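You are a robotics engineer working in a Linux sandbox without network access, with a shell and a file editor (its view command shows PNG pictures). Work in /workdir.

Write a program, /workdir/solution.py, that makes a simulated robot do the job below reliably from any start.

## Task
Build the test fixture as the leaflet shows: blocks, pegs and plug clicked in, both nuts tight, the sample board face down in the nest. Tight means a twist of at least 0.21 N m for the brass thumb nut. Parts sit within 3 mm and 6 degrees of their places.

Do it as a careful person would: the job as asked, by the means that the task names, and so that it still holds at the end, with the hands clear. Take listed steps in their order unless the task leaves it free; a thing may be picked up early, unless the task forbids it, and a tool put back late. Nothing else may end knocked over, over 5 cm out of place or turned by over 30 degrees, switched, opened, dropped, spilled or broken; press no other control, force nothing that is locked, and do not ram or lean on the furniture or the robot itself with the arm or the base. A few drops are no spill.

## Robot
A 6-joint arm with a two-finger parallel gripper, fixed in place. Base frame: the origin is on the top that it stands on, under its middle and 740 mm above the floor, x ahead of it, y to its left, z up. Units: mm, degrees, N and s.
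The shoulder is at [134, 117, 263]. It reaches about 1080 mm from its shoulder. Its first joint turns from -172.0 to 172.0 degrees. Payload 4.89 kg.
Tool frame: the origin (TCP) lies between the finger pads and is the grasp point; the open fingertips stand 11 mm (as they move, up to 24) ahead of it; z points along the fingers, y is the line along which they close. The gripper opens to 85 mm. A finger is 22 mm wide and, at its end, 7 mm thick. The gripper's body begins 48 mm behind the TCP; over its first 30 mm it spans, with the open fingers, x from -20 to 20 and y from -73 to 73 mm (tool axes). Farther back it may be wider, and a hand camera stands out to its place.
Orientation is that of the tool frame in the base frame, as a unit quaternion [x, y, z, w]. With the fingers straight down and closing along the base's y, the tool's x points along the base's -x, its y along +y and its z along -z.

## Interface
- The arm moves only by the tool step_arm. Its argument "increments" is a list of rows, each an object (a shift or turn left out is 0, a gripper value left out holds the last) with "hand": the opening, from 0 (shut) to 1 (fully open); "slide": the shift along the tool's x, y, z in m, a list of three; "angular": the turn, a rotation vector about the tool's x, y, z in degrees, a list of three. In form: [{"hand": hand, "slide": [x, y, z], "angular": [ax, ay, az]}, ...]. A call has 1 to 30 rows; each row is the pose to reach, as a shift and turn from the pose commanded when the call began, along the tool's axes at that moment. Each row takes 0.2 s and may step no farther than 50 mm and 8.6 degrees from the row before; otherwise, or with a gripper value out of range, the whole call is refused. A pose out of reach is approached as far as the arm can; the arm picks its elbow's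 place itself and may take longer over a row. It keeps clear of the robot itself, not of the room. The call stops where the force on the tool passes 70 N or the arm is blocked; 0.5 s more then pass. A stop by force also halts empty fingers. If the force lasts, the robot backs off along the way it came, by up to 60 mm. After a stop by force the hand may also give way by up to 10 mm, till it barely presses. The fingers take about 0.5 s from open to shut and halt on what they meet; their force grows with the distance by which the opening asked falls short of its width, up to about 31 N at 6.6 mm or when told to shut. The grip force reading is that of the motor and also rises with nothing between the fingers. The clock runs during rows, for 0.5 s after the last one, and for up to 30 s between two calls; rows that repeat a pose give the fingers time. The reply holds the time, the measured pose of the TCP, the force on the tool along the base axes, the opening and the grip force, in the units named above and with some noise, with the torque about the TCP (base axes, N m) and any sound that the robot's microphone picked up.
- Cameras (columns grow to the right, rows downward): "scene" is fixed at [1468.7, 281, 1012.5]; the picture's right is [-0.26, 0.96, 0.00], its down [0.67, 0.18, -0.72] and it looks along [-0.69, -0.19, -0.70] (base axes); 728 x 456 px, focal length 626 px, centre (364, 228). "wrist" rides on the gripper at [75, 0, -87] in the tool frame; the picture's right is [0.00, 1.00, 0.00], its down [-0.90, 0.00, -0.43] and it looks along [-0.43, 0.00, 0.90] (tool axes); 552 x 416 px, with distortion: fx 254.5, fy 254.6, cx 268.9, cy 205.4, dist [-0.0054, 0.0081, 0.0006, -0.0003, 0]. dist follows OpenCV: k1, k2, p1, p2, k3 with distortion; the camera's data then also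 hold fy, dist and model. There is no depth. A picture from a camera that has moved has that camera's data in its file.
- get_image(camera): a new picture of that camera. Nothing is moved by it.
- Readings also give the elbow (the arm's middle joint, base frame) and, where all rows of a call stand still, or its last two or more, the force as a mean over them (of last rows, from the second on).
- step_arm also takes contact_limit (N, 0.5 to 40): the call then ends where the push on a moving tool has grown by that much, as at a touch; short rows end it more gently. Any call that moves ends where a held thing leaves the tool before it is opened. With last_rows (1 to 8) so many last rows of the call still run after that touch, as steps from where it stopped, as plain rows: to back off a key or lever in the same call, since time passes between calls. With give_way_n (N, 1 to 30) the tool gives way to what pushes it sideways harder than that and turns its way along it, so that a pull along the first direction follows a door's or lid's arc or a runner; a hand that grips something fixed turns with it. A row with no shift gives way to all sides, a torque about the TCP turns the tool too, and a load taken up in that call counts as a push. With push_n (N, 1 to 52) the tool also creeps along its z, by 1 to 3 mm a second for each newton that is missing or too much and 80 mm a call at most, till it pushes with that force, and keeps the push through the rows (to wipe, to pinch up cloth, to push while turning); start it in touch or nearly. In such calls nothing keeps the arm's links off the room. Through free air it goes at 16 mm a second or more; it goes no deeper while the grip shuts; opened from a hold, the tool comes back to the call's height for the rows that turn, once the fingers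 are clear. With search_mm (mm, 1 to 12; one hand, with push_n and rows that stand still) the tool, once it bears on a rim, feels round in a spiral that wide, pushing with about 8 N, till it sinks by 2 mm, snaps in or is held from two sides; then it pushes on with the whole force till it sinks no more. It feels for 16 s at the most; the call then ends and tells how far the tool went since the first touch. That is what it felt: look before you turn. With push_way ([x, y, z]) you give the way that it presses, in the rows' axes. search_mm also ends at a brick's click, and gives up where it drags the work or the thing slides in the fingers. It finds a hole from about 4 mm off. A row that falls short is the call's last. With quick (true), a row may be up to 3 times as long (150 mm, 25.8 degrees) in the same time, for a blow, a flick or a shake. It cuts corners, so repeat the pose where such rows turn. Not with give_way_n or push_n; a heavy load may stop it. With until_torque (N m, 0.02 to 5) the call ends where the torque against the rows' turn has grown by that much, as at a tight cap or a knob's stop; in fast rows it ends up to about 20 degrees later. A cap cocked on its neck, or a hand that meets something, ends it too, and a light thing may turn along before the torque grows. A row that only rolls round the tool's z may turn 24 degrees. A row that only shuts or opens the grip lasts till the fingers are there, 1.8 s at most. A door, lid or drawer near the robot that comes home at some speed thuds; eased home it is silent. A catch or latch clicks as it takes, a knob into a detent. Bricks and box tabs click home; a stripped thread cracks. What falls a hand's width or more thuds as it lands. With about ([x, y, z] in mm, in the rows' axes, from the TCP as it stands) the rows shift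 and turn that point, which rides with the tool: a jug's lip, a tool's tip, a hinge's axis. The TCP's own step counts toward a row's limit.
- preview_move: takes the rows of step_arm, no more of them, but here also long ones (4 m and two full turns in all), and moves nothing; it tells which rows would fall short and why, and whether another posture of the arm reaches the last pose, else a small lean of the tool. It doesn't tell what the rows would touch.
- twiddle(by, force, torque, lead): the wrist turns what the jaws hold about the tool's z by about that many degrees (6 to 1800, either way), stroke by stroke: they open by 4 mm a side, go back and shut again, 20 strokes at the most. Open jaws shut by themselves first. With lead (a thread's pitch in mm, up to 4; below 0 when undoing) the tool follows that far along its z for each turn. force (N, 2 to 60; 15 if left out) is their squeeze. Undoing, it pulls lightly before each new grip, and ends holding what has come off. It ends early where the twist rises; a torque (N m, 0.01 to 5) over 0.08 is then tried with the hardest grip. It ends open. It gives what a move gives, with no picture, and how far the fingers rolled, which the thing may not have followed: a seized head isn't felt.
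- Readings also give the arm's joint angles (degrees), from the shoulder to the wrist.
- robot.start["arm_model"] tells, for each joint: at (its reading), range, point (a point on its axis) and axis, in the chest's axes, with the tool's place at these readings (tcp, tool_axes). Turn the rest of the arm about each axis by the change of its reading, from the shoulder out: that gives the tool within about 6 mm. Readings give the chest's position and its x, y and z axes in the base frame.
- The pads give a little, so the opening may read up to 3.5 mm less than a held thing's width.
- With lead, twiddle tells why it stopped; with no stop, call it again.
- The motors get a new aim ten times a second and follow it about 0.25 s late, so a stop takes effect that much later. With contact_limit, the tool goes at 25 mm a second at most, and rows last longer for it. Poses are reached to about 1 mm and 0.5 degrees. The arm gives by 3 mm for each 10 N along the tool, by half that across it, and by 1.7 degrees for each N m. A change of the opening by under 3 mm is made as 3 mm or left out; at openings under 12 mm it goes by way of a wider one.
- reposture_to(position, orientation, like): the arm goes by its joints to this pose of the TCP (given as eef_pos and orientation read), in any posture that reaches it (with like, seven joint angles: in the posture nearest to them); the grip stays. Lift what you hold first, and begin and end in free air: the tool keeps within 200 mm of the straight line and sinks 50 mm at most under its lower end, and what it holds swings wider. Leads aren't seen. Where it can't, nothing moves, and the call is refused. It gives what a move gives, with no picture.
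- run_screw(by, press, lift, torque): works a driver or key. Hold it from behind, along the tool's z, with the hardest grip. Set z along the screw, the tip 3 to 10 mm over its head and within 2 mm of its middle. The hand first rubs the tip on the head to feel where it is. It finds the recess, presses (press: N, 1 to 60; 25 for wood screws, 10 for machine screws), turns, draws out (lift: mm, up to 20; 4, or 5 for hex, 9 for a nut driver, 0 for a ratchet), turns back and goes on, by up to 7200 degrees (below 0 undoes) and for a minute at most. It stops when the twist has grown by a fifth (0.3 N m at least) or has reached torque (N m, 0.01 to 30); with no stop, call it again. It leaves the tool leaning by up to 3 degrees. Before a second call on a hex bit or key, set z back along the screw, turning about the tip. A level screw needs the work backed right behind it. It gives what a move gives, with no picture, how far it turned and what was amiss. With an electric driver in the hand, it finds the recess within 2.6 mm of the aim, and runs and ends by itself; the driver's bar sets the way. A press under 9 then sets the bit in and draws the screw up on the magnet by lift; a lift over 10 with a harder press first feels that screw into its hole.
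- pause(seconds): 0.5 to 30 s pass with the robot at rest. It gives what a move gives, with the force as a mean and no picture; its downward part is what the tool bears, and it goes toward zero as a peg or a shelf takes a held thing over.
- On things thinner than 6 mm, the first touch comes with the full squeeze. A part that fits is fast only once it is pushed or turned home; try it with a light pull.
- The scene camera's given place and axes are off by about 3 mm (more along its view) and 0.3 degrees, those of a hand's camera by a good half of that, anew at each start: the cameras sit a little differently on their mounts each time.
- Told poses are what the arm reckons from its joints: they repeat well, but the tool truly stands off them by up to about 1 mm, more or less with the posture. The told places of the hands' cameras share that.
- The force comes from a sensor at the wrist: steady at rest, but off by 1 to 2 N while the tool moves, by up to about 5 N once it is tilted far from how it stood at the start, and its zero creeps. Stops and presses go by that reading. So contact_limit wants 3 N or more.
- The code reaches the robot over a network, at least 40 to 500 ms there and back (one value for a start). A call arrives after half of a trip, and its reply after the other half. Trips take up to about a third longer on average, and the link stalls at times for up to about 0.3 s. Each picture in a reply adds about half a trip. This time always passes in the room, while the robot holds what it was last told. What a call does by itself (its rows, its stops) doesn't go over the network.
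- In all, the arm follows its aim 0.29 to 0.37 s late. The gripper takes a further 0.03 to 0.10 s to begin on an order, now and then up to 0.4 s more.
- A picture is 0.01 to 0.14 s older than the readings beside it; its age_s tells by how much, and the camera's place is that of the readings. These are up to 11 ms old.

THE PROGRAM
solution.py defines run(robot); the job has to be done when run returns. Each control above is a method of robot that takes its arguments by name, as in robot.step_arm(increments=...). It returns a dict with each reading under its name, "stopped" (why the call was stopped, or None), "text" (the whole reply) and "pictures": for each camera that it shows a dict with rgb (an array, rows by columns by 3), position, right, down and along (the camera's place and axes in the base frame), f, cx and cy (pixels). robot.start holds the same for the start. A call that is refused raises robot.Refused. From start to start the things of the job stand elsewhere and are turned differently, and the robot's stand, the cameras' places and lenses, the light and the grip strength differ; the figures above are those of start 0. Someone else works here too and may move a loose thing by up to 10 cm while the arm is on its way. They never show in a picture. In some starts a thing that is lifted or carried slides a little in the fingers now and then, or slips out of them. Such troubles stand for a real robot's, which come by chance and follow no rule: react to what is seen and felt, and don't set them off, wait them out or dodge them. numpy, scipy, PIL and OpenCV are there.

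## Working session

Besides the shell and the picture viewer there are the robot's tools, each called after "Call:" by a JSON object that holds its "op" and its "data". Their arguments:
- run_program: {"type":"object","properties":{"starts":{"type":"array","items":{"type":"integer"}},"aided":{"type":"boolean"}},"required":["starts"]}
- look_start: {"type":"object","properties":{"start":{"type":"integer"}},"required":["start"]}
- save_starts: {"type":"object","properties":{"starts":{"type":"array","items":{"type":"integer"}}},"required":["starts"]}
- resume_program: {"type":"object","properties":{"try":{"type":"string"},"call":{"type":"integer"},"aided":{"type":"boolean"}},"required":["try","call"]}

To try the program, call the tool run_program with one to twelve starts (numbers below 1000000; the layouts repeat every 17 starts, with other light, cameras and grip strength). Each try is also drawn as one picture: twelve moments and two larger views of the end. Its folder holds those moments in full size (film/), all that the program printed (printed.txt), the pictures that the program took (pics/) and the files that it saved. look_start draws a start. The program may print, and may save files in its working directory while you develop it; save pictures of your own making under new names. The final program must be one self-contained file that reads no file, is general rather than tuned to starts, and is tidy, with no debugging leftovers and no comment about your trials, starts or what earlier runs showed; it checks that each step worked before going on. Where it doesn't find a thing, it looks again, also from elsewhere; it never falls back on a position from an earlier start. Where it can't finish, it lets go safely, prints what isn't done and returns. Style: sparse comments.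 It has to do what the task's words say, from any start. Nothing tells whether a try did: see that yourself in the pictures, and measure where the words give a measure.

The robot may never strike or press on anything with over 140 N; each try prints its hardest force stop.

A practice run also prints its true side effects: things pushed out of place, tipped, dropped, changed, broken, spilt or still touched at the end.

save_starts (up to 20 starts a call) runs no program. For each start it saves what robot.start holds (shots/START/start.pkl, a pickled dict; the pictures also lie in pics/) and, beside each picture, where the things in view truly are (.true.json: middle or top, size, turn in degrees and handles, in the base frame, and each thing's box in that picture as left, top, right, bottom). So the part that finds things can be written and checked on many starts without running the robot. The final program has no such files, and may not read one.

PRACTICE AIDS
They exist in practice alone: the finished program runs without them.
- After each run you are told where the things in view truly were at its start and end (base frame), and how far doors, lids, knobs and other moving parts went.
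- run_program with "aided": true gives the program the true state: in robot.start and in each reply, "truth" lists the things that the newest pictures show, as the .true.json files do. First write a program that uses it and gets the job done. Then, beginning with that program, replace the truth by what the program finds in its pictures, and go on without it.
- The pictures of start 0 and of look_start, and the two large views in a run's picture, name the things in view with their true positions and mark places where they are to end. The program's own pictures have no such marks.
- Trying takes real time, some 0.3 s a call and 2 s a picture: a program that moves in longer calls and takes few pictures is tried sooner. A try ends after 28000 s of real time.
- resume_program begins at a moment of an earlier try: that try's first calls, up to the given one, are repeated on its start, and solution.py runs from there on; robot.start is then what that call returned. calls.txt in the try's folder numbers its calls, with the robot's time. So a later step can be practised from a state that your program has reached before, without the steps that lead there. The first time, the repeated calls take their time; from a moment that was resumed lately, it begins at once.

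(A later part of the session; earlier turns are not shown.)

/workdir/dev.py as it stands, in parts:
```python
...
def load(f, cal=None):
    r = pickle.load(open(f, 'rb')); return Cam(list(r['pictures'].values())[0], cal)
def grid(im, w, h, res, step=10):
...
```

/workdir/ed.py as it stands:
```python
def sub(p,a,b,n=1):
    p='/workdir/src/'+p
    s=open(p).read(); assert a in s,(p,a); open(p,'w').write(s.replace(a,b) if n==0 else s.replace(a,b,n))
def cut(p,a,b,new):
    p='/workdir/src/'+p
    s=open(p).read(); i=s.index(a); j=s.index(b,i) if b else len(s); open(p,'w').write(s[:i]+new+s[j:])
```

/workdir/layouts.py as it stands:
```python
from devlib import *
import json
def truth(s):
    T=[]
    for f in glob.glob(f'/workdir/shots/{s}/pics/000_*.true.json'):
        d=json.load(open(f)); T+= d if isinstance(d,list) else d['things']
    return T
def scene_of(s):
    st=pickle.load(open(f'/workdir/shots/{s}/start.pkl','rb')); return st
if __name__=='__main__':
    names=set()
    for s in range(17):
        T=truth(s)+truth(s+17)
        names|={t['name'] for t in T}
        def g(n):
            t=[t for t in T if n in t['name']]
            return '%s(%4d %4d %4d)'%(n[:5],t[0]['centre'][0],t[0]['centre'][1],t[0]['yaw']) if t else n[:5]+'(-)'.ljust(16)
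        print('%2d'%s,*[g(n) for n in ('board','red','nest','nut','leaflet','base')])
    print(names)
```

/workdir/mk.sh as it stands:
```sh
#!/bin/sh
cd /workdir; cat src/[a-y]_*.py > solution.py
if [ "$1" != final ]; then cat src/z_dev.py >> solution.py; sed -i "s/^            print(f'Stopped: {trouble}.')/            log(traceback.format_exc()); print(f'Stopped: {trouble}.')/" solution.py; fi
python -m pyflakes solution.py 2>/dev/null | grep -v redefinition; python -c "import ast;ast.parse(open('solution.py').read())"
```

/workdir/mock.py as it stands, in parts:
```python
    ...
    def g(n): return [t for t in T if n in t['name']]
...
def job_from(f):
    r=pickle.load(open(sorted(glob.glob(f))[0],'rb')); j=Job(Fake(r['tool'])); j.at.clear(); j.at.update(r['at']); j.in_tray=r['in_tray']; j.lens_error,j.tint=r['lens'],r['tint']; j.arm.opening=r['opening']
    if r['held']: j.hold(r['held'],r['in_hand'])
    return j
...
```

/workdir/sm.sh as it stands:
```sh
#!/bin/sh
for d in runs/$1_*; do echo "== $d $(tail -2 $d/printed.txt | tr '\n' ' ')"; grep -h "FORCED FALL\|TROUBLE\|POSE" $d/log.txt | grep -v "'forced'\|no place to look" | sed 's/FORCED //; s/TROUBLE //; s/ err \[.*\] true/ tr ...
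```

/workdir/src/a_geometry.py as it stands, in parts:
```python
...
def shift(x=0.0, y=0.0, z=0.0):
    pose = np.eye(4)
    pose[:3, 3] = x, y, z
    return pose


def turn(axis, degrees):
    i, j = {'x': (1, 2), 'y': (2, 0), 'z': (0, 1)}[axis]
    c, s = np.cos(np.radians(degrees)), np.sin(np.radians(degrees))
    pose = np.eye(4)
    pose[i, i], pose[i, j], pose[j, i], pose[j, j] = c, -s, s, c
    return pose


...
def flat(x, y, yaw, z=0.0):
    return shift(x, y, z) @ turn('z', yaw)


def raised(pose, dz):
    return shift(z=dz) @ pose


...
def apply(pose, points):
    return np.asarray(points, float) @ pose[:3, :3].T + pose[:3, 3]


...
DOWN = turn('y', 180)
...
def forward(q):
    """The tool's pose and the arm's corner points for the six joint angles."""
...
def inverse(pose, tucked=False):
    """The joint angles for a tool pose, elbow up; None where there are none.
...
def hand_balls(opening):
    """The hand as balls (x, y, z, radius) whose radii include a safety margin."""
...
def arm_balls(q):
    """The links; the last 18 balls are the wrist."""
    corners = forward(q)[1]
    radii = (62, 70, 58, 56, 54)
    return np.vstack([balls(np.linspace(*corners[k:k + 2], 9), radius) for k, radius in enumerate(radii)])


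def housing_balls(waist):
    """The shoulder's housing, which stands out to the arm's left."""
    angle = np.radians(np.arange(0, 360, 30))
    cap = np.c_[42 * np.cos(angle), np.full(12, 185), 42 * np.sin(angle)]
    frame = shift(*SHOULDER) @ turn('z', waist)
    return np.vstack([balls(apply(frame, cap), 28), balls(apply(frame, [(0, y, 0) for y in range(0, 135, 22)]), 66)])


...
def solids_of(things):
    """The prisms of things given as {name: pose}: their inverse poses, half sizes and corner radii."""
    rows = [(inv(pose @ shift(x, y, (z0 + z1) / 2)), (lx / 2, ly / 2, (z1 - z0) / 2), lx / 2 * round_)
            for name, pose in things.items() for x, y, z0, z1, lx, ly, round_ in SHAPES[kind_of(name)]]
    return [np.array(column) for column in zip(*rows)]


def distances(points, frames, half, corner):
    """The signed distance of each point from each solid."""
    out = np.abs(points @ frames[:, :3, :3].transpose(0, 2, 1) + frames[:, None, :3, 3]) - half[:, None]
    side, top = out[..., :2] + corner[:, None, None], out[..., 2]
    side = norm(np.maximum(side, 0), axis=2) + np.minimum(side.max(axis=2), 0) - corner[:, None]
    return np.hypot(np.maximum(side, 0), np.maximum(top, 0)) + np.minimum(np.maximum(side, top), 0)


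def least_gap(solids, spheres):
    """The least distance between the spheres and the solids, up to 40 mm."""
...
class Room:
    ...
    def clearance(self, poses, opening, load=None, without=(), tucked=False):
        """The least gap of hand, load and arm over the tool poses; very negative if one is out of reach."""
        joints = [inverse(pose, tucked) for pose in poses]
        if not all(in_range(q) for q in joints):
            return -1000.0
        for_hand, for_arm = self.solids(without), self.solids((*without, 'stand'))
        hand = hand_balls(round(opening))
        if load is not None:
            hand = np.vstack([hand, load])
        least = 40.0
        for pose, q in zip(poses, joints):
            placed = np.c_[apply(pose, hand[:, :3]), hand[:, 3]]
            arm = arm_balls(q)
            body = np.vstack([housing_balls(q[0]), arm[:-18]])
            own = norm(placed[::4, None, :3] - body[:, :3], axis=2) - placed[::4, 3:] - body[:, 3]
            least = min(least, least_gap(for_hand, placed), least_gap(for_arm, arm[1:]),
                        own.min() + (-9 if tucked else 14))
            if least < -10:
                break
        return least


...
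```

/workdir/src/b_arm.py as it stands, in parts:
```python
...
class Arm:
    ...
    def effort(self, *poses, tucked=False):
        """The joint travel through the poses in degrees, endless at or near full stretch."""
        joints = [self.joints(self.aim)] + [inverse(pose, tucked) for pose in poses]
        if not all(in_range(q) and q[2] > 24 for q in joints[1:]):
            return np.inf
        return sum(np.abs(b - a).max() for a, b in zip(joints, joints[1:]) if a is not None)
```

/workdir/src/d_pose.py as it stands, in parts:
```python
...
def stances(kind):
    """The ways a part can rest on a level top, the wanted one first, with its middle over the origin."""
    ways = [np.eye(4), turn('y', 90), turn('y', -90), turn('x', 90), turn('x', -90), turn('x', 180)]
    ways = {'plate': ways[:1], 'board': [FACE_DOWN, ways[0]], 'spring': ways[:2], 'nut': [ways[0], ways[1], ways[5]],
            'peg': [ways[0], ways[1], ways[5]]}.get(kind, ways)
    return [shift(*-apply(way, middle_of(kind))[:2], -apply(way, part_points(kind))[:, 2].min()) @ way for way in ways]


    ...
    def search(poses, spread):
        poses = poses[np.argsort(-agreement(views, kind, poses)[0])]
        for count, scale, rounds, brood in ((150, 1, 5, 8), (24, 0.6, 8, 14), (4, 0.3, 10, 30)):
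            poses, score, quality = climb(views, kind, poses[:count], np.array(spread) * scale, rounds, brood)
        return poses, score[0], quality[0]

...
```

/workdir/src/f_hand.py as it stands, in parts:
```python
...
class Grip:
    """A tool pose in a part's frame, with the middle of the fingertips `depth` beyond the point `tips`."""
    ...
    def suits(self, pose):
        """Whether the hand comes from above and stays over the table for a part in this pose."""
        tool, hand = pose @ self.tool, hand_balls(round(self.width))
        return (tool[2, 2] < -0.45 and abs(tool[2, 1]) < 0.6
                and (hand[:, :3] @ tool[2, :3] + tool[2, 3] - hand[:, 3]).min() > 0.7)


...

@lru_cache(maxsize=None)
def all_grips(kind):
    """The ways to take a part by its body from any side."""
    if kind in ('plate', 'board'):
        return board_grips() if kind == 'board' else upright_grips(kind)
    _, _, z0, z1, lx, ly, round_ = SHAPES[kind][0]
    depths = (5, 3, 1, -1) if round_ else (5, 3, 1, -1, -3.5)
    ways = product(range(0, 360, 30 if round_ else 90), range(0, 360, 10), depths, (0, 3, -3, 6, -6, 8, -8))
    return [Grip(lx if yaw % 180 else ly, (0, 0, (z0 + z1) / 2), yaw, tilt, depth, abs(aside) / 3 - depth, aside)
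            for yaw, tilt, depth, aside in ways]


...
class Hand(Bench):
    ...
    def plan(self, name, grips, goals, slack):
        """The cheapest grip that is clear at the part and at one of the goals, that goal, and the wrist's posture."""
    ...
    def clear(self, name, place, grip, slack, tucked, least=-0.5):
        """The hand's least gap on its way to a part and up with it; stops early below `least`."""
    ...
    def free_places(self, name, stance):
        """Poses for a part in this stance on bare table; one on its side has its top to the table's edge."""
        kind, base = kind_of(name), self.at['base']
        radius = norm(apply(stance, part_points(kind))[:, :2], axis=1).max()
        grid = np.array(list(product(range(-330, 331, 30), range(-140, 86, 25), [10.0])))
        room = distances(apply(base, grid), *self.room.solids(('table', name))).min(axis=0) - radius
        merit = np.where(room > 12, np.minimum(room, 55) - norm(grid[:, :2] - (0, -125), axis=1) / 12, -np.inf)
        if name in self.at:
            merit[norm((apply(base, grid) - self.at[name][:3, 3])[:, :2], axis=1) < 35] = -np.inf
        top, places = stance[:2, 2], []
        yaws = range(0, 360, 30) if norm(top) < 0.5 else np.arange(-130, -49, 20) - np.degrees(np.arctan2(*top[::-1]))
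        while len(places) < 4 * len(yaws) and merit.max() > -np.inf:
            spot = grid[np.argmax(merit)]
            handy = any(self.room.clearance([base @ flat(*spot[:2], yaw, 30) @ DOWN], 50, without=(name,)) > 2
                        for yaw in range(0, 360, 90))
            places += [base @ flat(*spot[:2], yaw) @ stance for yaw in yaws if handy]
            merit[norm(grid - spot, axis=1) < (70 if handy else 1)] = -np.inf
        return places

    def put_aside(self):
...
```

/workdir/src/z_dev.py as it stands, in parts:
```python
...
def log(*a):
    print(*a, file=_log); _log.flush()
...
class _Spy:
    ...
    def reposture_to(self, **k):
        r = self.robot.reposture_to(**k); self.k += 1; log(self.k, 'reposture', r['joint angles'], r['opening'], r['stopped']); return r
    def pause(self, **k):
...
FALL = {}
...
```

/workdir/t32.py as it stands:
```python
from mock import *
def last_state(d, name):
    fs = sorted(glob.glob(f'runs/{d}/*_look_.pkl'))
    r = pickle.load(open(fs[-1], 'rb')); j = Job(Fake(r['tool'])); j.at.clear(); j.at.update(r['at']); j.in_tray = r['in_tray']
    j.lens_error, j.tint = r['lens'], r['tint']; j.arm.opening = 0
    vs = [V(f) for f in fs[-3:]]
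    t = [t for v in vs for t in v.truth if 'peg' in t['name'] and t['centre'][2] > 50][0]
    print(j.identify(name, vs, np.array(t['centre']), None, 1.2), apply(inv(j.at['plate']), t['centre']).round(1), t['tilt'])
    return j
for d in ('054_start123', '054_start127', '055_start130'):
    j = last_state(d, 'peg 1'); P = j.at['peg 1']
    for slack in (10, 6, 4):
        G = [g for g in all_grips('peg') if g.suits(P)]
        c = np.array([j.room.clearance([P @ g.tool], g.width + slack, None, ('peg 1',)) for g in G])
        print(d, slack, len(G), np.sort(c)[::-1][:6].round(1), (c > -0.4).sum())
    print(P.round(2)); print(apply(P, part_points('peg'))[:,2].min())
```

```bash
cd /workdir; for s in 127 130; do echo == $s; grep -h "FORCED FALL\|TROUBLE\|POSE\|plan " runs/057_start$s/log.txt | grep -v "'forced'\|no place to look" | sed 's/FORCED //; s/TROUBLE //; s/  */ /g' | cut -c1-130 | awk '/FALL/{f=1} f' | tail -75 | head -44; done
```

```text
== 127
FALL blue 0.94
POSE blue 3 q1.89 [ 356. -519. 50.] tilt 121 err [ 0.2 0.9 -0.1] true tilt 114 22s
Cramped ('no room to take the blue',) plan<fetch<regrasp
 plan blue 314 w44 cost 0.0 lean 26->30 goal tilt 90 slack 10 3.9s
POSE blue 3 q2.04 [ 464. -704. 6.] tilt 90 err [0.6 0.2 0. ] true tilt 90 17s
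Cramped ('no room to take the blue',) plan<fetch<regrasp
 plan blue 382 w44 cost -3.0 lean 10->10 goal tilt 90 slack 10 2.3s
POSE blue 3 q2.02 [ 461. -733. 6.] tilt 90 err [ 0.5 -0.1 0. ] true tilt 90 18s
Cramped ('no room to take the blue',) plan<fetch<regrasp
 plan blue 382 w44 cost -3.0 lean 10->10 goal tilt 90 slack 10 1.3s
POSE blue 3 q2.52 [ 462. -763. 6.] tilt 90 err [0.7 0.1 0. ] true tilt 90 26s
Cramped ('no room to take the blue',) plan<fetch<regrasp
 plan blue 382 w44 cost -3.0 lean 10->10 goal tilt 90 slack 10 1.2s
POSE blue 3 q2.10 [ 462. -702. 6.] tilt 90 err [ 0.6 -0.6 0. ] true tilt 90 14s
Cramped ('no room to take the blue',) plan<fetch<regrasp
Cramped ('no room to take the blue',) plan<fetch<regrasp
 plan blue 382 w44 cost -3.0 lean 10->10 goal tilt 90 slack 10 4.1s
POSE blue 3 q2.01 [ 461. -733. 6.] tilt 90 err [0.4 0.1 0. ] true tilt 90 13s
Cramped ('no room to take the blue',) plan<fetch<regrasp
Cramped ('no room to take the blue',) plan<fetch<regrasp
 plan blue 382 w44 cost -3.0 lean 10->10 goal tilt 90 slack 10 1.7s
POSE blue 3 q2.51 [ 463. -763. 6.] tilt 90 err [ 0.6 -0.6 0. ] true tilt 90 22s
Cramped ('no room to take the blue',) plan<fetch<regrasp
Cramped ('no room to take the blue',) plan<fetch<regrasp
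 plan blue 382 w44 cost -3.0 lean 10->10 goal tilt 90 slack 10 3.1s
POSE blue 3 q2.19 [ 461. -702. 6.] tilt 90 err [ 0.4 -0.7 0. ] true tilt 90 22s
Cramped ('no room to take the blue',) plan<fetch<regrasp
 plan blue 382 w44 cost -3.0 lean 10->10 goal tilt 90 slack 10 3.9s
POSE blue 3 q2.04 [ 462. -733. 6.] tilt 90 err [0.6 0.3 0. ] true tilt 90 22s
Cramped ('no room to take the blue',) plan<fetch<regrasp
 plan blue 382 w44 cost -3.0 lean 10->10 goal tilt 90 slack 10 1.2s
POSE blue 3 q2.53 [ 462. -763. 6.] tilt 90 err [ 1.3 -0.1 0. ] true tilt 90 14s
Cramped ('no room to take the blue',) plan<fetch<regrasp
 plan blue 382 w44 cost -3.0 lean 10->10 goal tilt 90 slack 10 1.3s
POSE blue 3 q2.22 [ 462. -702. 6.] tilt 90 err [0.3 0.2 0. ] true tilt 90 20s
Cramped ('no room to take the blue',) plan<fetch<regrasp
Cramped ('no room to take the blue',) plan<fetch<regrasp
 plan blue 382 w44 cost -3.0 lean 10->10 goal tilt 90 slack 10 2.8s
POSE blue 3 q2.24 [ 462. -733. 6.] tilt 90 err [ 0.8 -0.5 0. ] true tilt 90 16s
Cramped ('no room to take the blue',) plan<fetch<regrasp
 plan blue 382 w44 cost -3.0 lean 10->10 goal tilt 90 slack 10 1.0s
POSE blue 3 q2.53 [ 462. -763. 6.] tilt 90 err [ 1.3 -0.1 0. ] true tilt 90 18s
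Cramped ('no room to take the blue',) plan<fetch<regrasp
 plan blue 382 w44 cost -3.0 lean 10->10 goal tilt 90 slack 10 2.4s
== 130
FALL yellow 0.97
POSE yellow 3 q2.47 [ 324. -490. 51.] tilt 17 err [-1.2 0.2 -0.4] true tilt 18 22s
 plan yellow 1451 w44 cost -3.0 lean 21->10 goal tilt 0 slack 10 9.7s
POSE yellow 3 q2.66 [ 458. -403. 17.] tilt 0 err [-1.1 0.5 0. ] true tilt 0 11s
 plan yellow 98 w44 cost 1.5 lean 0->0 goal tilt 0 slack 10 0.8s
 plan blue 98 w44 cost 1.5 lean 0->0 goal tilt 0 slack 10 0.6s
 plan coupler 98 w32 cost 0.0 lean 0->0 goal tilt 0 slack 10 0.2s
Lost ('it left the fingers',) travel<carry<click_in
POSE coupler 3 q1.90 [ 372. -823. 26.] tilt 0 err [-0.7 0.1 -0.5] true tilt 0 29s
 plan coupler 98 w32 cost 0.0 lean 0->0 goal tilt 0 slack 10 0.5s
 plan spring 1 84 w16 cost 0.0 lean 0->0 goal tilt 0 slack 10 0.2s
 plan spring 2 84 w16 cost 0.0 lean 0->0 goal tilt 0 slack 10 0.6s
FALL spring 2 0.33
POSE spring 3 q2.47 [ 421. -393. 8.] tilt 90 err [-1.1 0.2 0.5] true tilt 90 10s
 plan spring 2 14 w15 cost 1.0 lean 40->50 goal tilt 0 slack 10 1.7s
POSE spring 3 q2.92 [ 460. -734. 11.] tilt 0 err [-0.5 0.8 0. ] true tilt 180 6s
 plan spring 2 84 w16 cost 0.0 lean 0->0 goal tilt 0 slack 10 0.1s
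 plan spring 3 84 w16 cost 0.0 lean 0->0 goal tilt 0 slack 10 0.1s
 plan spring 4 84 w16 cost 0.0 lean 0->0 goal tilt 0 slack 10 0.4s
 plan plate 10 w14 cost 0.0 lean 0->0 goal tilt 0 slack 10 0.3s
 plan nut 1 12 w28 cost 0.0 lean 0->0 goal tilt 0 slack 10 0.4s
 plan nut 2 12 w28 cost 0.0 lean 0->0 goal tilt 0 slack 10 0.4s
 plan peg 1 196 w14 cost 4.5 lean 0->0 goal tilt 0 slack 10 3.1s
FALL peg 1 0.86
POSE peg 3 q1.90 [ 327. -485. 65.] tilt 109 err [-1. 0.7 0.1] true tilt 108 5s
Cramped ('no room to take the peg 1',) plan<fetch<regrasp
Cramped ('no room to take the peg 1',) plan<fetch<regrasp
Cramped ('no room to take the peg 1',) plan<fetch<regrasp
Cramped ('no room to take the peg 1',) plan<fetch<regrasp
Cramped ('no room to take the peg 1',) plan<fetch<regrasp
Cramped ('no room to take the peg 1',) plan<fetch<regrasp
Cramped ('no room to take the peg 1',) regrasp
Cramped ('no room to take the peg 1',) plan<fetch<regrasp
Cramped ('no room to take the peg 1',) plan<fetch<regrasp
Cramped ('no room to take the peg 1',) plan<fetch<regrasp
Cramped ('no room to take the peg 1',) plan<fetch<regrasp
Cramped ('no room to take the peg 1',) plan<fetch<regrasp
Cramped ('no room to take the peg 1',) plan<fetch<regrasp
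Cramped ('no room to take the peg 1',) regrasp
POSE peg 3 q1.95 [ 327. -486. 65.] tilt 108 err [-1.1 0.4 0. ] true tilt 108 11s
Cramped ('no room to take the peg 1',) plan<fetch<regrasp
Cramped ('no room to take the peg 1',) plan<fetch<regrasp
Cramped ('no room to take the peg 1',) plan<fetch<regrasp
Cramped ('no room to take the peg 1',) plan<fetch<regrasp
```

```bash
cd /workdir; for s in 130; do echo == $s; grep -h "FORCED FALL\|TROUBLE\|POSE\|plan " runs/057_start$s/log.txt | grep -v "'forced'\|no place to look\|plan<fetch<regrasp" | sed 's/FORCED //; s/TROUBLE //; s/  */ /g' | cut -c1-130 | awk '/FALL peg/{f=1} f' | head -40; done; ./sm.sh 057 70 | grep -A1 "start13[35]" | sed "s/Cramped ('no room to take the [a-z]* *[0-9]*',) plan<fetch<regrasp|//g" | cut -c1-2500
```

```text
== 130
FALL peg 1 0.86
POSE peg 3 q1.90 [ 327. -485. 65.] tilt 109 err [-1. 0.7 0.1] true tilt 108 5s
Cramped ('no room to take the peg 1',) regrasp
Cramped ('no room to take the peg 1',) regrasp
POSE peg 3 q1.95 [ 327. -486. 65.] tilt 108 err [-1.1 0.4 0. ] true tilt 108 11s
 plan peg 1 200 w14 cost 6.2 lean 31->60 goal tilt 180 slack 4 8.9s
Trouble ('out of reach',) travel<carry<set_down<regrasp
Trouble ('out of reach',) travel<carry<set_down<put_aside
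Trouble ('out of reach',) travel<carry<set_down<put_aside
Trouble ('out of reach',) travel<carry<set_down<put_aside
Trouble ('out of reach',) travel<carry<set_down<put_aside
Trouble ('out of reach',) travel<carry<set_down<put_aside
Trouble ('out of reach',) travel<carry<set_down<put_aside
Trouble ('out of reach',) travel<carry<set_down<put_aside
Trouble ('out of reach',) travel<carry<set_down<put_aside
Trouble ('out of reach',) travel<carry<set_down<put_aside
Trouble ('out of reach',) travel<carry<set_down<put_aside
Trouble ('out of reach',) travel<carry<set_down<put_aside
Trouble ('out of reach',) travel<carry<set_down<put_aside
Trouble ('out of reach',) travel<carry<set_down<put_aside
Trouble ('the peg 1 could not be fitted',) 
Trouble ('out of reach',) travel<carry<set_down<put_aside<leave
== runs/057_start133 Stopped: the peg 4 cannot be found. Not fitted: plug, peg 4, board 
FALL yellow 0.39|POSE yellow 3 q2.53 [522. -97.   6.] tilt 90 true tilt 90|Lost ('the yellow is not where it was',) fetch<regrasp|POSE yellow 3 q2.67 [ 474. -142.    6.] tilt 90 true tilt 90|POSE yellow 3 q2.70 [651.  70.  17.] tilt 0 true tilt 0|Lost ('it left the fingers',) fetch|POSE plate 3 q2.60 [632. 394.  16.] tilt 0 true tilt 0|FALL nut 2 0.34|POSE nut 3 q1.87 [723. 240.  25.] tilt 156 true tilt 19|POSE nut 3 q3.29 [653. 321.   8.] tilt 0 true tilt 0|FALL peg 4 0.52|POSE peg 3 q-0.52 [557.  13.  14.] tilt 178 true tilt 0|POSE peg 3 q-0.74 [311. -44.  -1.] tilt 178 true tilt 0|POSE peg 3 q-0.58 [ 441. -258.    2.] tilt 176 true tilt 0|POSE peg 3 q-0.28 [ 478. -216.   12.] tilt 154 true tilt 0|POSE peg 3 q-0.76 [261.  15. -13.] tilt 170 true tilt 0|POSE peg 3 q-0.64 [845. 162.  -6.] tilt 176 true tilt 0|POSE peg 3 q-0.80 [429. 137.   6.] tilt 178 true tilt 0|POSE peg 3 q-0.41 [334.  40.  11.]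 tilt 171 true tilt 0|POSE peg 3 q-0.29 [269.   1.  11.] tilt 169 true tilt 0|POSE peg 3 q-0.59 [418. 132.  10.] tilt 171 true tilt 0|Trouble ('out of reach',) travel<look<overview<survey<locate|POSE peg 3 q-0.47 [312. -63.  21.] tilt 178 true tilt 0|Stuck ('the peg 4 cannot be found',) locate|
--
== runs/057_start135 Stopped: the peg 1 cannot be found. Not fitted: plug, peg 1, peg 2, peg 3, peg 4, board 
FALL yellow 0.57|POSE yellow 3 q2.52 [500. -67.  17.] tilt 0 true tilt 0|FALL coupler 0.67|POSE coupler 3 q1.96 [494. -33.  12.] tilt 0 true tilt 0|Cramped ('no room to take the coupler',) plan<fetch<click_in|POSE coupler 3 q2.03 [501. -81.  12.] tilt 0 true tilt 0|FALL spring 1 0.89|POSE spring 3 q2.06 [458. -18.  45.] tilt 0 true tilt 0|FALL spring 2 0.49|POSE spring 3 q2.76 [560.  39.  11.] tilt 0 true tilt 0|Cramped ('no room to take the spring 2',) plan<fetch|POSE spring 3 q2.75 [628.  47.  11.] tilt 0 true tilt 0|FALL spring 3 0.90|POSE spring 3 q2.33 [574.  99.  45.] tilt 0 true tilt 0|FALL spring 4 0.43|POSE spring 3 q2.77 [645. 182.  11.] tilt 0 true tilt 0|FALL nut 1 0.63|POSE nut 3 q3.30 [611.  10.   8.] tilt 0 true tilt 0|FALL nut 2 0.69|POSE nut 3 q2.71 [593. 210.   8.] tilt 180 true tilt 180|POSE nut 3 q2.76 [571. 273.   8.] tilt 180 true tilt 180|POSE nut 3 q2.27 [707. 306.  14.] tilt 90 true tilt 90|POSE nut 3 q3.26 [652. 319.   8.] tilt 0 true tilt 0|FALL peg 1 0.59|POSE peg 3 q-0.60 [509. -11.  -4.] tilt 178 true tilt 0|POSE peg 3 q0.07 [559. 175.  12.] tilt 4 true tilt 0|POSE peg 3 q-0.67 [572. 184.   3.] tilt 169 true tilt 0|POSE peg 3 q-0.54 [ 444. -248.    8.] tilt 178 true tilt 0|POSE peg 3 q1.04 [ 417. -176.   17.] tilt 12 true tilt 0|POSE peg 3 q-0.67 [537.  15.  -3.] tilt 179 true tilt 0|POSE peg 3 q-0.67 [557.  41.  -4.] tilt 178 true tilt 0|POSE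 peg 3 q-0.64 [532.  -4.   3.] tilt 177 true tilt 0|POSE peg 3 q-0.72 [587.  35.  -1.] tilt 179 true tilt 0|POSE peg 3 q1.03 [476. 157.  68.] tilt 174 true tilt 0|POSE peg 3 q-0.72 [402. 109.  14.] tilt 177 true tilt 0|POSE peg 3 q-0.72 [427. 142.  11.] tilt 178 true tilt 0|POSE peg 3 q-0.47 [334.  39.  15.] tilt 177 true tilt 0|POSE peg 3 q-0.26 [ 407. -164.   24.] tilt 164 true tilt 0|POSE peg 3 q-0.06 [467. 170.  65.] tilt 1 true tilt 0|POSE peg 3 q1.72 [ 414. -173.   23.] tilt 178 true tilt 0|Lost ('the peg 1 is not where it was',) fetch<regrasp|POSE peg 3 q-0.87 [483. -66.   5.] tilt 179 true tilt 0|POSE peg 3 q0.03 [505. -49.  -7.] tilt 1 true tilt 0|POSE peg 3 q-0.85 [441. -98.  11.] tilt 178 true tilt 0|POSE peg 3 q-0.34 [313. -32.  14.] tilt 179 true tilt 0|POSE peg 3 q-0.49 [563. 175.  13.] tilt 178 true tilt 0|POSE peg 3 q-0.83 [570. 185.   5.] tilt 91 true tilt 0|POSE peg 3 q-0.98 [544.  91.  59.] tilt 3 true tilt 0|POSE peg 3 q-0.62 [581.   1.  -1.] tilt 178 true tilt 0|POSE peg 3 q-0.39 [506. -58.  10.] tilt 177 true tilt 0|POSE peg 3 q0.16 [ 409. -283.    7.] tilt 86 true t
```

```bash
cd /workdir; grep -n -B3 -A4 "FORCED FALL peg 4" runs/057_start133/log.txt | cut -c1-220; grep -n -B1 -A4 "FORCED FALL peg 1" runs/057_start135/log.txt | cut -c1-220; grep -n -m3 -B3 "TROUBLE Trouble ('out of reach" runs/057_start130/log.txt | cut -c1-420; grep "truly, at the end" -r runs/057_start135/ -l; ls runs/057_start135 | grep -v "png\|pkl"
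```

```text
622-483 t1145 order<settle<take<fetch 2  [780.5, 211.4, 40.6] F [0.0, 0.0, 0.5] tq [0.0, -0.01, 0.01] o 22.8 g 0.0 
623-484 t1147 order<grasp<take<fetch 3  [780.5, 211.4, 40.5] F [0.2, -0.4, 0.4] tq [0.07, 0.03, 0.02] o 13.9 g 38.7 
624-485 t1149 order<fetch<click_in 7  [779.7, 211.4, 86.1] F [0.2, -0.2, -0.3] tq [0.03, 0.04, 0.01] o 13.9 g 39.1 
625:FORCED FALL peg 4 0.52
626-486 t1153 order<click_in 7  [668.9, 125.6, 84.6] F [0.1, 0.1, 0.4] tq [0.0, 0.02, 0.01] o 13.9 g 39.2 
627-487 t1154 order<set_opening<click_in 1  [669.1, 125.8, 84.5] F [0.1, 0.3, 0.1] tq [-0.03, 0.02, 0.01] o 18.9 g 0.1 
628-TROUBLE Lost ('forced',) click_in
629-488 t1156 order<back_off<recover 6  [669.2, 125.2, 135.4] F [-0.3, -0.5, -0.2] tq [0.06, -0.03, 0.0] o 18.9 g 0.0 heard: thud, thud
677-521 t1382 order<fetch<click_in 7  [700.0, 80.5, 85.0] F [-0.9, -0.8, 0.2] tq [0.1, -0.07, 0.0] o 14.0 g 40.2 
678:FORCED FALL peg 1 0.59
679-522 t1386 order<click_in 8  [533.7, 39.7, 109.2] F [-0.4, -0.4, -0.1] tq [0.06, -0.01, 0.0] o 14.0 g 39.5 
680-523 t1387 order<set_opening<click_in 1  [533.8, 39.8, 109.1] F [-0.2, -0.1, 0.4] tq [0.02, 0.03, 0.01] o 18.8 g 0.0 heard: thud
681-TROUBLE Lost ('forced',) click_in
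682-524 t1389 order<back_off<recover 6  [534.3, 40.1, 159.4] F [-0.6, -0.7, -0.4] tq [0.08, -0.04, -0.01] o 18.8 g 0.1 
567-423 t1174 order<grasp<take<fetch 3  [311.4, -482.1, 86.9] F [-0.9, -2.5, 6.5] tq [0.09, 0.03, 0.05] o 13.9 g 28.8 hardest press of base, trunk or arm so far: 39 N
568-424 t1177 order<fetch<regrasp 7  [311.7, -480.7, 129.6] F [-0.3, -1.9, 2.0] tq [0.32, 0.1, 0.14] o 13.9 g 28.8 hardest press of base, trunk or arm so far: 39 N
569-425 t1184 order<travel<carry<set_down 18  [337.8, -205.7, 78.4] F [-1.3, -2.3, 2.5] tq [0.54, -0.07, 0.17] o 13.9 g 28.8 out of reach, approached as far as the arm can: row 16 (row 16: the arm would meet the robot's body; short by 5.0 mm and 1.0 degrees); hardest press of base, trunk or arm so far: 39 N
570:TROUBLE Trouble ('out of reach',) travel<carry<set_down<regrasp
571-426 t1186 order<travel<carry<set_down 4  [337.3, -205.8, 81.0] F [-1.1, -2.9, 1.5] tq [0.44, -0.05, 0.17] o 13.9 g 29.2 out of reach, approached as far as the arm can: row 2 (row 2: the arm would meet the robot's body; short by 5.0 mm and 1.0 degrees); hardest press of base, trunk or arm so far: 39 N
572:TROUBLE Trouble ('out of reach',) travel<carry<set_down<put_aside
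573-427 t1187 order<travel<carry<set_down 4  [337.3, -205.8, 79.9] F [-1.0, -2.8, 1.7] tq [0.47, -0.04, 0.15] o 13.9 g 28.8 out of reach, approached as far as the arm can: row 2 (row 2: the arm would meet the robot's body; short by 5.0 mm and 1.0 degrees); hardest press of base, trunk or arm so far: 39 N
574:TROUBLE Trouble ('out of reach',) travel<carry<set_down<put_aside
calls.txt
film
log.txt
pics
printed.txt
solution.py
```

```bash
cd /workdir; grep -n -m1 -B4 "hardest press" runs/057_start130/log.txt | cut -c1-330; grep -l "hardest press" runs/*/log.txt | tr '\n' ' '; for f in $(grep -l "hardest press" runs/0[3-5]*/log.txt); do echo $f $(grep -o "so far: [0-9]* N" $f | tail -1) $(grep -m1 "hardest press" $f | cut -c1-90); done
```

```text
280-189 t536 order<fetch<regrasp 7  [436.8, -392.3, 72.3] F [0.3, -0.5, -1.2] tq [0.06, 0.17, -0.03] o 14.9 g 28.9 
281-190 t544 order<travel<carry<set_down 25  [468.2, -715.1, 57.6] F [-0.7, -1.7, 0.8] tq [0.28, -0.08, 0.02] o 14.9 g 29.0 
282-191 PIC 043_set_down_spring2 HELD spring 2 off(tool) [-1.9   0.18 -0.31] tilt 179/0 yaw -52.0/-120
283-192 t546 order<set_down<regrasp 4 {'contact_limit': 6} [468.1, -715.3, 37.8] F [-1.2, -2.0, 0.3] tq [0.26, -0.1, 0.05] o 14.9 g 28.8 
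284:193 t549 order<set_down<regrasp 10 {'contact_limit': 4} [470.9, -716.8, 27.2] F [-1.3, -1.5, 0.6] tq [0.24, -0.12, 0.09] o 14.9 g 28.9 the forearm leant on something, up to 39 N; hardest press of base, trunk or arm so far: 39 N
runs/026_start1/log.txt runs/053_start120/log.txt runs/057_start130/log.txt runs/053_start120/log.txt so far: 83 N 263 t759 order<travel<look<look_round<locate 27 [76.6, -237.7, 270.9] F [-7.6, -13.0, -0.
runs/057_start130/log.txt so far: 39 N 193 t549 order<set_down<regrasp 10 {'contact_limit': 4} [470.9, -716.8, 27.2] F [-1.3, -1.
```

View /workdir/runs/057_start130/film.png

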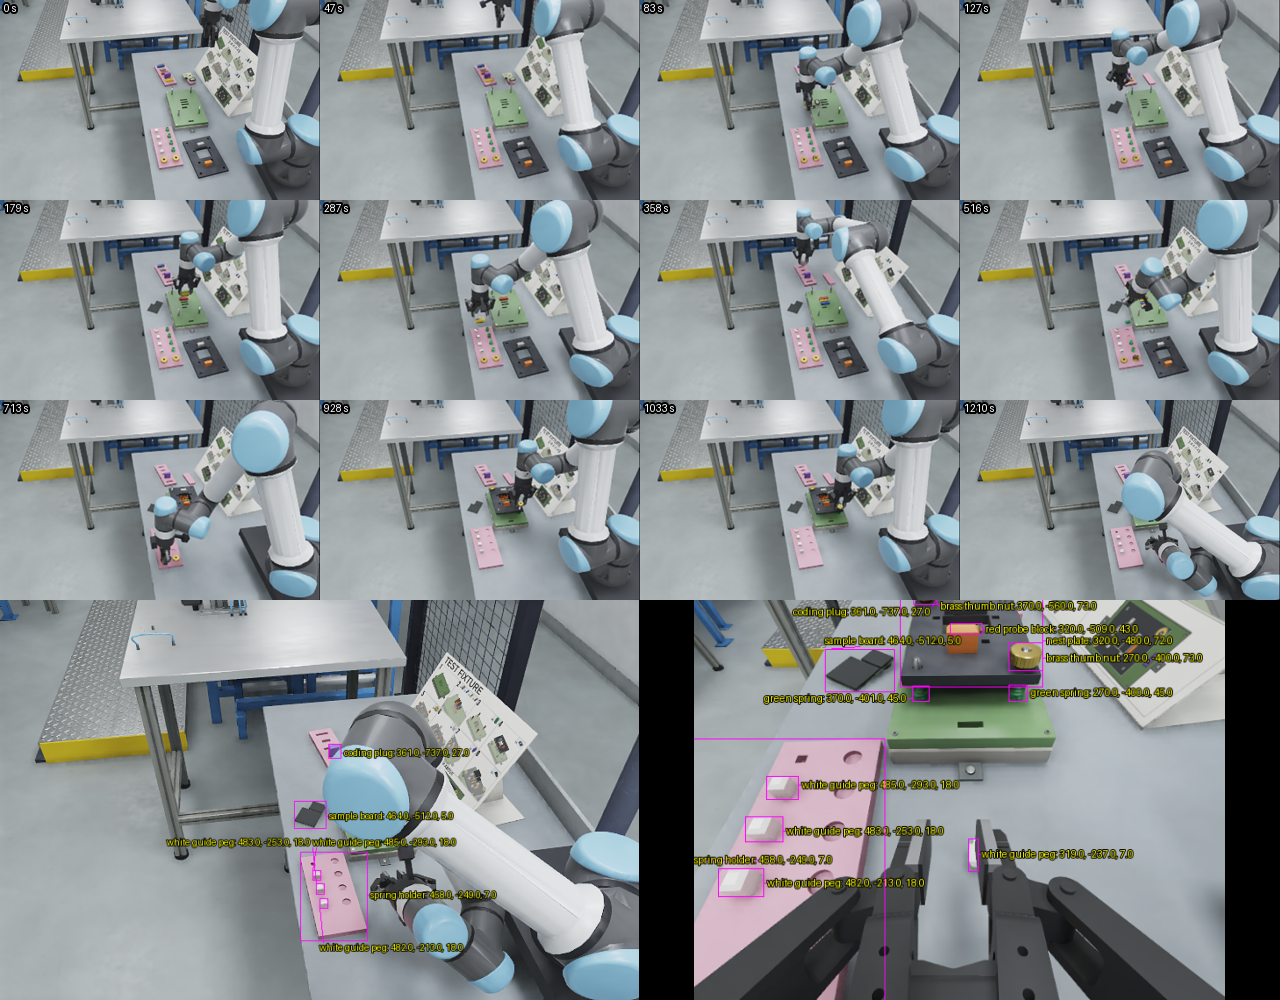

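```bash
cd /workdir; ls runs/057_start130/*.pkl | tail -3; cat > t34.py <<'E'
from mock import *
def report(r, dz=0, tucked=False):
    at=r['at']; tool=raised(r['tool'],dz); q=inverse(tool,tucked); print('q',q.round(), r.get('joint angles'))
    arm=arm_balls(q); print(forward(q)[1].round())
    for n,p in at.items():
        S=solids_of({n:p}); g=(distances(arm[:,:3],*S)-arm[:,3]).min(axis=0)
        h=hand_balls(15); hg=(distances(apply(tool,h[:,:3]),*S)-h[:,3]).min()
        if g[9:].min()<45: print(n,'links',g.reshape(5,9).min(1).round(),'hand %.0f'%hg)
r=pickle.load(open(glob.glob('runs/057_start130/043_*.pkl')[0],'rb')); report(r,-30)
r=pickle.load(open(sorted(glob.glob('runs/057_start130/*.pkl'))[-1],'rb'))
print(r['tool'].round(2))
E
python t34.py; tail -12 runs/057_start130/calls.txt | cut -c1-300
```

```text
runs/057_start130/068_look_.pkl
runs/057_start130/069_look_.pkl
runs/057_start130/070_fetch_.pkl
q [-58.  67.  72. 168. 133.  50.] None
[[ 174.   71.  263.]
 [ 380. -262.  429.]
 [ 266. -332.  429.]
 [ 402. -551.  134.]
 [ 516. -481.  134.]
 [ 562. -555.  183.]]
base links [315. 283.   2.   4. 101.] hand 64
spring 1 links [411. 375.  24.  26. 123.] hand 91
[[  -0.73   -0.53    0.44  281.4 ]
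 [  -0.67    0.68   -0.29 -462.5 ]
 [  -0.15   -0.5    -0.85  146.2 ]
 [   0.      0.      0.      1.  ]]
430 1192.1 s step_arm
431 1193.7 s step_arm
432 1195.4 s step_arm
433 1197.1 s step_arm
434 1198.7 s step_arm
435 1200.4 s step_arm
436 1202.0 s step_arm
437 1203.7 s step_arm
438 1205.4 s step_arm
439 1207.0 s step_arm
440 1208.4 s step_arm
441 1209.7 s step_arm
```

```bash
cd /workdir; cat > t35.py <<'E'
exec(open('t34.py').read().split("r=pickle")[0])
r=pickle.load(open('runs/057_start130/069_look_.pkl','rb')); j=job_from('runs/057_start130/070_*.pkl')
name='peg 1'; st=stances('peg')[2]
G=[g for g in all_grips('peg') if g.suits(j.at[name]) and g.suits(st)]
g,goal,tk=j.plan(name,G,j.free_places(name,st),4)
tool=goal@g.tool; print(tool.round(2),tk)
r=dict(at=j.at,tool=tool)
for dz in (0,30,50):
    report(r,dz)
    q=inverse(raised(tool,dz)); arm=arm_balls(q); body=np.vstack([housing_balls(q[0]), arm[:-18]]); h=hand_balls(14); placed=np.c_[apply(raised(tool,dz),h[:,:3]),h[:,3]]
    own = norm(placed[::4, None, :3] - body[:, :3], axis=2) - placed[::4, 3:] - body[:, 3]; print('own',own.min())
E
python t35.py
```

```text
[[   0.     -1.      0.    333.96]
 [  -0.5    -0.     -0.87 -202.11]
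 [   0.87   -0.     -0.5    30.34]
 [   0.      0.      0.      1.  ]] False
q [ -28.   72.  147.  257.  140. -136.] None
[[ 122.  119.  263.]
 [ 479.  -69.  397.]
 [ 417. -188.  397.]
 [ 203.  -75.   89.]
 [ 265.   44.   89.]
 [ 334.    7.  151.]]
stand links [-16. 250.  -9.  -7.  57.] hand 113
table links [201. 327.  31.  33.  35.] hand 9
own -0.12411272771919357
q [ -28.   66.  150.  254.  140. -136.] None
[[ 122.  119.  263.]
 [ 465.  -61.  439.]
 [ 402. -180.  439.]
 [ 203.  -75.  119.]
 [ 265.   44.  119.]
 [ 334.    7.  181.]]
stand links [-16. 243.  -9.  -7.  57.] hand 113
own 4.194898906808888
q [ -28.   61.  152.  251.  140. -136.] None
[[ 122.  119.  263.]
 [ 451.  -54.  469.]
 [ 389. -173.  469.]
 [ 203.  -75.  139.]
 [ 265.   44.  139.]
 [ 334.    7.  201.]]
stand links [-16. 240.  -3.  -1.  60.] hand 113
own 8.03716979757435
```

```bash
cd /workdir; cat > t36.py <<'E'
from mock import *
rows=[]
for d in sorted(glob.glob('runs/056_*')+glob.glob('runs/042_*')):
    best={}
    for f in sorted(glob.glob(d+'/*.pkl')):
        r=pickle.load(open(f,'rb'))
        if 'joint angles' not in r and 0: continue
        tk=r['joint angles'][5]<0 if 'joint angles' in r else False
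        for adv in (0,70) if 'fetch' in f else (0,45) if 'flip' in f else (0,):
            q=inverse(r['tool']@shift(z=adv),tk)
            if q is None: continue
            arm=arm_balls(q)[22:]
            for n in ('stand','leaflet','table','base','column'):
                if n in r['at']:
                    g=(distances(arm[:,:3],*solids_of({n:r['at'][n]}))-arm[:,3]).min()
                    if g<best.get(n,(99,))[0]: best[n]=(round(g),f.split('/')[-1][:9],tk)
    print(d[5:], int(d.split('start')[1])%17, {k:v for k,v in best.items() if v[0]<35})
E
python t36.py
```

```text
042_start224 3 {}
042_start225 4 {}
042_start226 5 {}
042_start227 6 {}
042_start228 7 {}
042_start229 8 {}
042_start230 9 {}
042_start231 10 {}
042_start232 11 {}
042_start233 12 {}
042_start234 13 {}
042_start235 14 {}
056_start236 15 {'stand': (30, '018_lower', False)}
056_start237 16 {'stand': (17, '008_fetch', False)}
056_start238 0 {'stand': (24, '012_fetch', False)}
056_start239 1 {'leaflet': (4, '007_fetch', False), 'stand': (21, '022_fetch', False)}
056_start240 2 {'stand': (16, '008_fetch', False)}
056_start241 3 {'stand': (24, '008_fetch', False)}
056_start242 4 {'stand': (32, '018_lower', False)}
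056_start243 5 {'stand': (30, '008_fetch', False)}
056_start244 6 {'stand': (32, '023_lower', False)}
056_start245 7 {'stand': (30, '018_lower', False)}
056_start246 8 {'leaflet': (9, '007_fetch', False)}
056_start247 9 {'stand': (20, '008_fetch', False)}
```

```bash
cd /workdir; sed -i "s#glob.glob('runs/056_\*')+glob.glob('runs/042_\*')#glob.glob('runs/03[3-9]_*')+glob.glob('runs/04[01]_*')#; s#v\[0\]<35#v[0]<16#" t36.py; python t36.py | grep -v "{}" | cut -c1-150
```

```text
033_start17 0 {'stand': (-97, '044_fetch', False)}
033_start22 5 {'stand': (-87, '049_fetch', False)}
033_start25 8 {'leaflet': (9, '049_fetch', False)}
033_start26 9 {'stand': (-79, '052_fetch', False)}
034_start120 1 {'leaflet': (2, '007_fetch', False)}
038_start212 8 {'leaflet': (11, '007_fetch', False)}
038_start222 1 {'leaflet': (2, '007_fetch', False)}
041_start113 11 {'stand': (12, '041_look_', False)}
041_start212 8 {'leaflet': (12, '007_fetch', False)}
041_start222 1 {'leaflet': (2, '007_fetch', False)}
```

```bash
cd /workdir; cat mkres.py; cat > t37.py <<'E'
import glob,re,numpy as np
from mock import *
for d in sorted(glob.glob('runs/04[3-9]_*')+glob.glob('runs/05[0-7]_*')):
    L=open(d+'/log.txt').read().split('\n'); s=int(d.split('start')[1])%17
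    B=inv(flat(320,-462,90) if s in (1,8,11) else flat(465,83,45))
    for i,l in enumerate(L):
        if l.startswith('FORCED FALL peg') or l.startswith('FORCED FALL spring'):
            p=np.array(eval(re.search(r'\[[^\]]*\]',L[i+2]).group(0)))
            land=None
            for m in L[i+3:]:
                if m.startswith('FORCED FALL') or 'plan ' in m: break
                if m.startswith('POSE'):
                    q=float(re.search(r'q(-?[\d.]+)',m).group(1))
                    if q>1.4: land=np.array([float(x) for x in re.search(r'\[([^\]]*)\]',m).group(1).split()]); t=re.search(r'tilt (\d+)',m).group(1); break
            if 'peg' in l: print(d[5:8], l.split()[2], apply(B,p).round(), '->', None if land is None else (apply(B,land).round(), t, round(norm((land-p)[:2]))))
E
python t37.py
```

```text
"""mkres.py RUN 'code' : dev solution that restores the job's map from the run's last picture, then runs code."""
import sys, glob, pickle, base64, os
L = open(f'runs/{sys.argv[1]}/log.txt').read().split('could not be fitted')[0].split('\n')
n, _, pic = [l for l in L if ' PIC ' in l][-1].split()[:3]; print('call', n, pic)
r = pickle.load(open(f'runs/{sys.argv[1]}/{pic}.pkl', 'rb'))
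s = base64.b64encode(pickle.dumps({k: r[k] for k in ('at', 'lens', 'tint', 'in_tray')})).decode()
os.system('./mk.sh')
open('solution.py', 'a').write(f'''
import base64
def _run(robot):
    r = pickle.loads(base64.b64decode({s!r})); job = Job(robot)
    job.at.update(r['at']); job.lens_error, job.tint, job.in_tray = r['lens'], r['tint'], r['in_tray']
    job.arm.tucked = robot.start['joint angles'][5] < 0
    S = {{name: step for name, *step in job.steps()}}
    {sys.argv[2]}
    print('OK')
''')
043 peg [ 44. -71. 156.] -> (array([ 43., -76.,  46.]), '0', 5)
043 peg [  92. -122.  116.] -> (array([  94., -123.,   12.]), '0', 2)Traceback (most recent call last):
  File "/workdir/t37.py", line 8, in <module>
    p=np.array(eval(re.search(r'\[[^\]]*\]',L[i+2]).group(0)))
                    ^^^^^^^^^^^^^^^^^^^^^^^^^^^^^^^^^^^^^
AttributeError: 'NoneType' object has no attribute 'group'
```

```bash
cd /workdir; sed -i "s/            p=np.array(eval(re.search(r'\\\\\[\[^\\\\\]\]\*\\\\\]',L\[i+2\]).group(0)))/            p=np.array(eval(re.search(r'\\\\[[^\\\\]]*\\\\]',L[i+1]).group(0)))/" t37.py; sed -i 's/L\[i+2\]/L[i+1]/' t37.py; python t37.py 2>&1 | sed 's/array//'
```

```text
043 peg [ 44. -71. 156.] -> (([ 43., -76.,  46.]), '0', 5)
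043 peg [  92. -122.  116.] -> (([  94., -123.,   12.]), '0', 2)
043 peg [ 212. -153.  153.] -> (([ 264., -168.,   25.]), '0', 54)
053 peg [ 42. -10. 166.] -> (([   2., -112.,   14.]), '9', 110)
053 peg [ 13. -37. 134.] -> (([ 16., -18.,  73.]), '90', 19)
053 peg [117. -64. 176.] -> (([182.,  20.,   7.]), '90', 106)
053 peg [ 229. -103.  152.] -> (([ 228., -102.,   12.]), '0', 2)
053 peg [  96. -119.  131.] -> (([ 100., -119.,   12.]), '0', 5)
054 peg [ 109. -128.  114.] -> (([ 117., -132.,    7.]), '90', 9)
054 peg [116. -87. 175.] -> (([  79., -114.,    7.]), '90', 45)
054 peg [ 171. -126.  137.] -> (([ 154., -117.,   20.]), '90', 19)
054 peg [-29.  20. 128.] -> (([-20.,  10.,  63.]), '88', 14)
054 peg [ -7. -19. 148.] -> (([-37., -13.,  66.]), '107', 31)
054 peg [ 229. -115.  149.] -> (([ 230., -115.,   25.]), '0', 1)
054 peg [ 160. -158.  128.] -> (([ 156., -161.,   12.]), '0', 5)
055 peg [-41. -46. 121.] -> (([-42., -44.,  78.]), '0', 2)
055 peg [ 65. -16. 144.] -> (([ 66., -18.,  78.]), '0', 1)
055 peg [  3. -34. 152.] -> (([  5., -39.,  78.]), '0', 6)
055 peg [-35.  17. 122.] -> (([-43.,  12.,  63.]), '96', 9)
057 peg [ 47. -49. 120.] -> (([-21.,  -5.,  63.]), '87', 80)
057 peg [133. -63.  96.] -> (([247., -49.,   7.]), '90', 115)
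057 peg [-29.   4. 120.] -> (([-23.,  -7.,  65.]), '109', 13)
057 peg [ 174. -114.   85.] -> None
057 peg [ 18. -79. 109.] -> (([-217., -145.,   23.]), '178', 244)
057 peg [-31. -55. 119.] -> (([-40., -38.,  73.]), '90', 19)
057 peg [ 148. -120.   84.] -> (([ 147., -120.,   12.]), '0', 1)
```

```bash
cd /workdir; python - <<'E'
from ed import *
f='f_hand.py'
cut(f,"        if name in self.at:\n            merit[","        return places\n",
'''        for tried in (*self.taken_from.get(name, ()), self.at.get(name, base)):
            merit[norm((apply(base, grid) - tried[:3, 3])[:, :2], axis=1) < 35] = -np.inf
        top, places = stance[:2, 2], []
        lying = norm(top) > 0.5
        yaws = np.arange(-130, -49, 20) - np.degrees(np.arctan2(*top[::-1])) if lying else range(0, 360, 30)
        while len(places) < 4 * len(yaws) and merit.max() > -np.inf:
            spot = grid[np.argmax(merit)]
            tools = [base @ shift(*spot[:2], 30) @ turn('x', 45 * lying) @ turn('z', yaw) @ DOWN
                     for yaw in range(0, 360, 90)]
            handy = any(self.arm.effort(tool) < np.inf and self.room.clearance([tool], 50, without=(name,)) > 2
                        for tool in tools)
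            places += [base @ flat(*spot[:2], yaw) @ stance for yaw in yaws if handy]
            merit[norm(grid - spot, axis=1) < (70 if handy else 1)] = -np.inf
''')
sub(f,'''@lru_cache(maxsize=None)
def all_grips''','''def end_grips():
    """From a peg's tongue to its cap, by whatever stands out where it lies sunk between other things."""
    grips = [Grip(24, (0, 4, 0), yaw, tilt, depth, 8 - depth)
             for yaw, tilt, depth in product((0, 180), range(0, 360, 10), (1, -1, -2.5, -4))]
    for grip in grips:
        grip.tool = turn('x', 90) @ grip.tool
    return grips


@lru_cache(maxsize=None)
def all_grips''')
sub(f,"            for yaw, tilt, depth, aside in ways]\n","            for yaw, tilt, depth, aside in ways] + (end_grips() if kind == 'peg' else [])\n")
g='a_geometry.py'
sub(g,"least_gap(for_hand, placed), least_gap(for_arm, arm[1:]),\n                        own.min()","least_gap(for_hand, placed), least_gap(for_arm, arm[1:22]),\n                        least_gap(for_hand, arm[22:]) - 8, own.min()")
E
./mk.sh; cat > t38.py <<'E'
exec(open('t32.py').read().split("for d in")[0])
import time
for d in ('054_start123', '054_start127','055_start130','057_start123'):
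    j = last_state(d, 'peg 1'); P = j.at['peg 1']
    for slack in (10, 4):
        G = [g for g in all_grips('peg') if g.suits(P)]
        c = np.array([j.room.clearance([P @ g.tool], g.width + slack, None, ('peg 1',)) for g in G])
        print(d, slack, len(G), np.sort(c)[::-1][:6].round(1), (c > -0.4).sum())
j=job_from('runs/057_start127/0[45]*_fetch_.pkl')
fs=sorted(glob.glob('runs/057_start127/*_fetch_.pkl')); j=job_from(fs[-1]); print(j.at['blue'].round(1))
st=stances('blue')
for s in st[:3]:
    P=j.free_places('blue',s); print(np.unique([p[:2,3].round(-1) for p in P],axis=0).tolist()[::4])
G=[g for g in all_grips('blue') if g.suits(j.at['blue']) and g.suits(st[0])]
print(len(G),[ (round(j.arm.effort(j.at['blue']@g.tool),0), round(j.clear('blue',j.at['blue'],g,10,False))) for g in G][:12])
E
python t38.py
```

```text
True [-3.5 10.1  7. ] 90
054_start123 10 104 [-0.3 -0.3 -1.8 -1.8 -1.8 -1.8] 2
054_start123 4 104 [-0.6 -0.6 -2.1 -2.1 -2.1 -2.1] 0
True [-18.2 -11.2   8. ] 103
054_start127 10 96 [-2.6 -2.6 -3.2 -3.2 -3.4 -3.4] 0
054_start127 4 96 [-2.4 -2.4 -3.  -3.  -3.2 -3.2] 0
True [-21.   10.6   4. ] 7
055_start130 10 1750 [-0.8 -0.8 -1.  -1.  -1.  -1. ] 0
055_start130 4 1750 [0. 0. 0. 0. 0. 0.] 233
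True [-2.9 -4.9  7. ] 89
057_start123 10 866 [ 0.7  0.7  0.2  0.2 -0.8 -0.8] 4
057_start123 4 866 [1.9 1.9 1.8 1.8 1.7 1.7] 46
[[  -0.    -0.6    0.8  454.7]
 [   0.    -0.8   -0.6 -696.3]
 [   1.     0.     0.     6. ]
 [   0.     0.     0.     1. ]]
[[240.0, -760.0]]
[[230.0, -770.0], [430.0, -380.0]]
[[230.0, -770.0], [430.0, -380.0]]
39 [(inf, -1000), (inf, -1000), (inf, -1000), (inf, -1000), (inf, -1000), (inf, -1000), (inf, -1000), (inf, -1000), (inf, -1000), (inf, -1000), (inf, -1000), (inf, -1000)]
```

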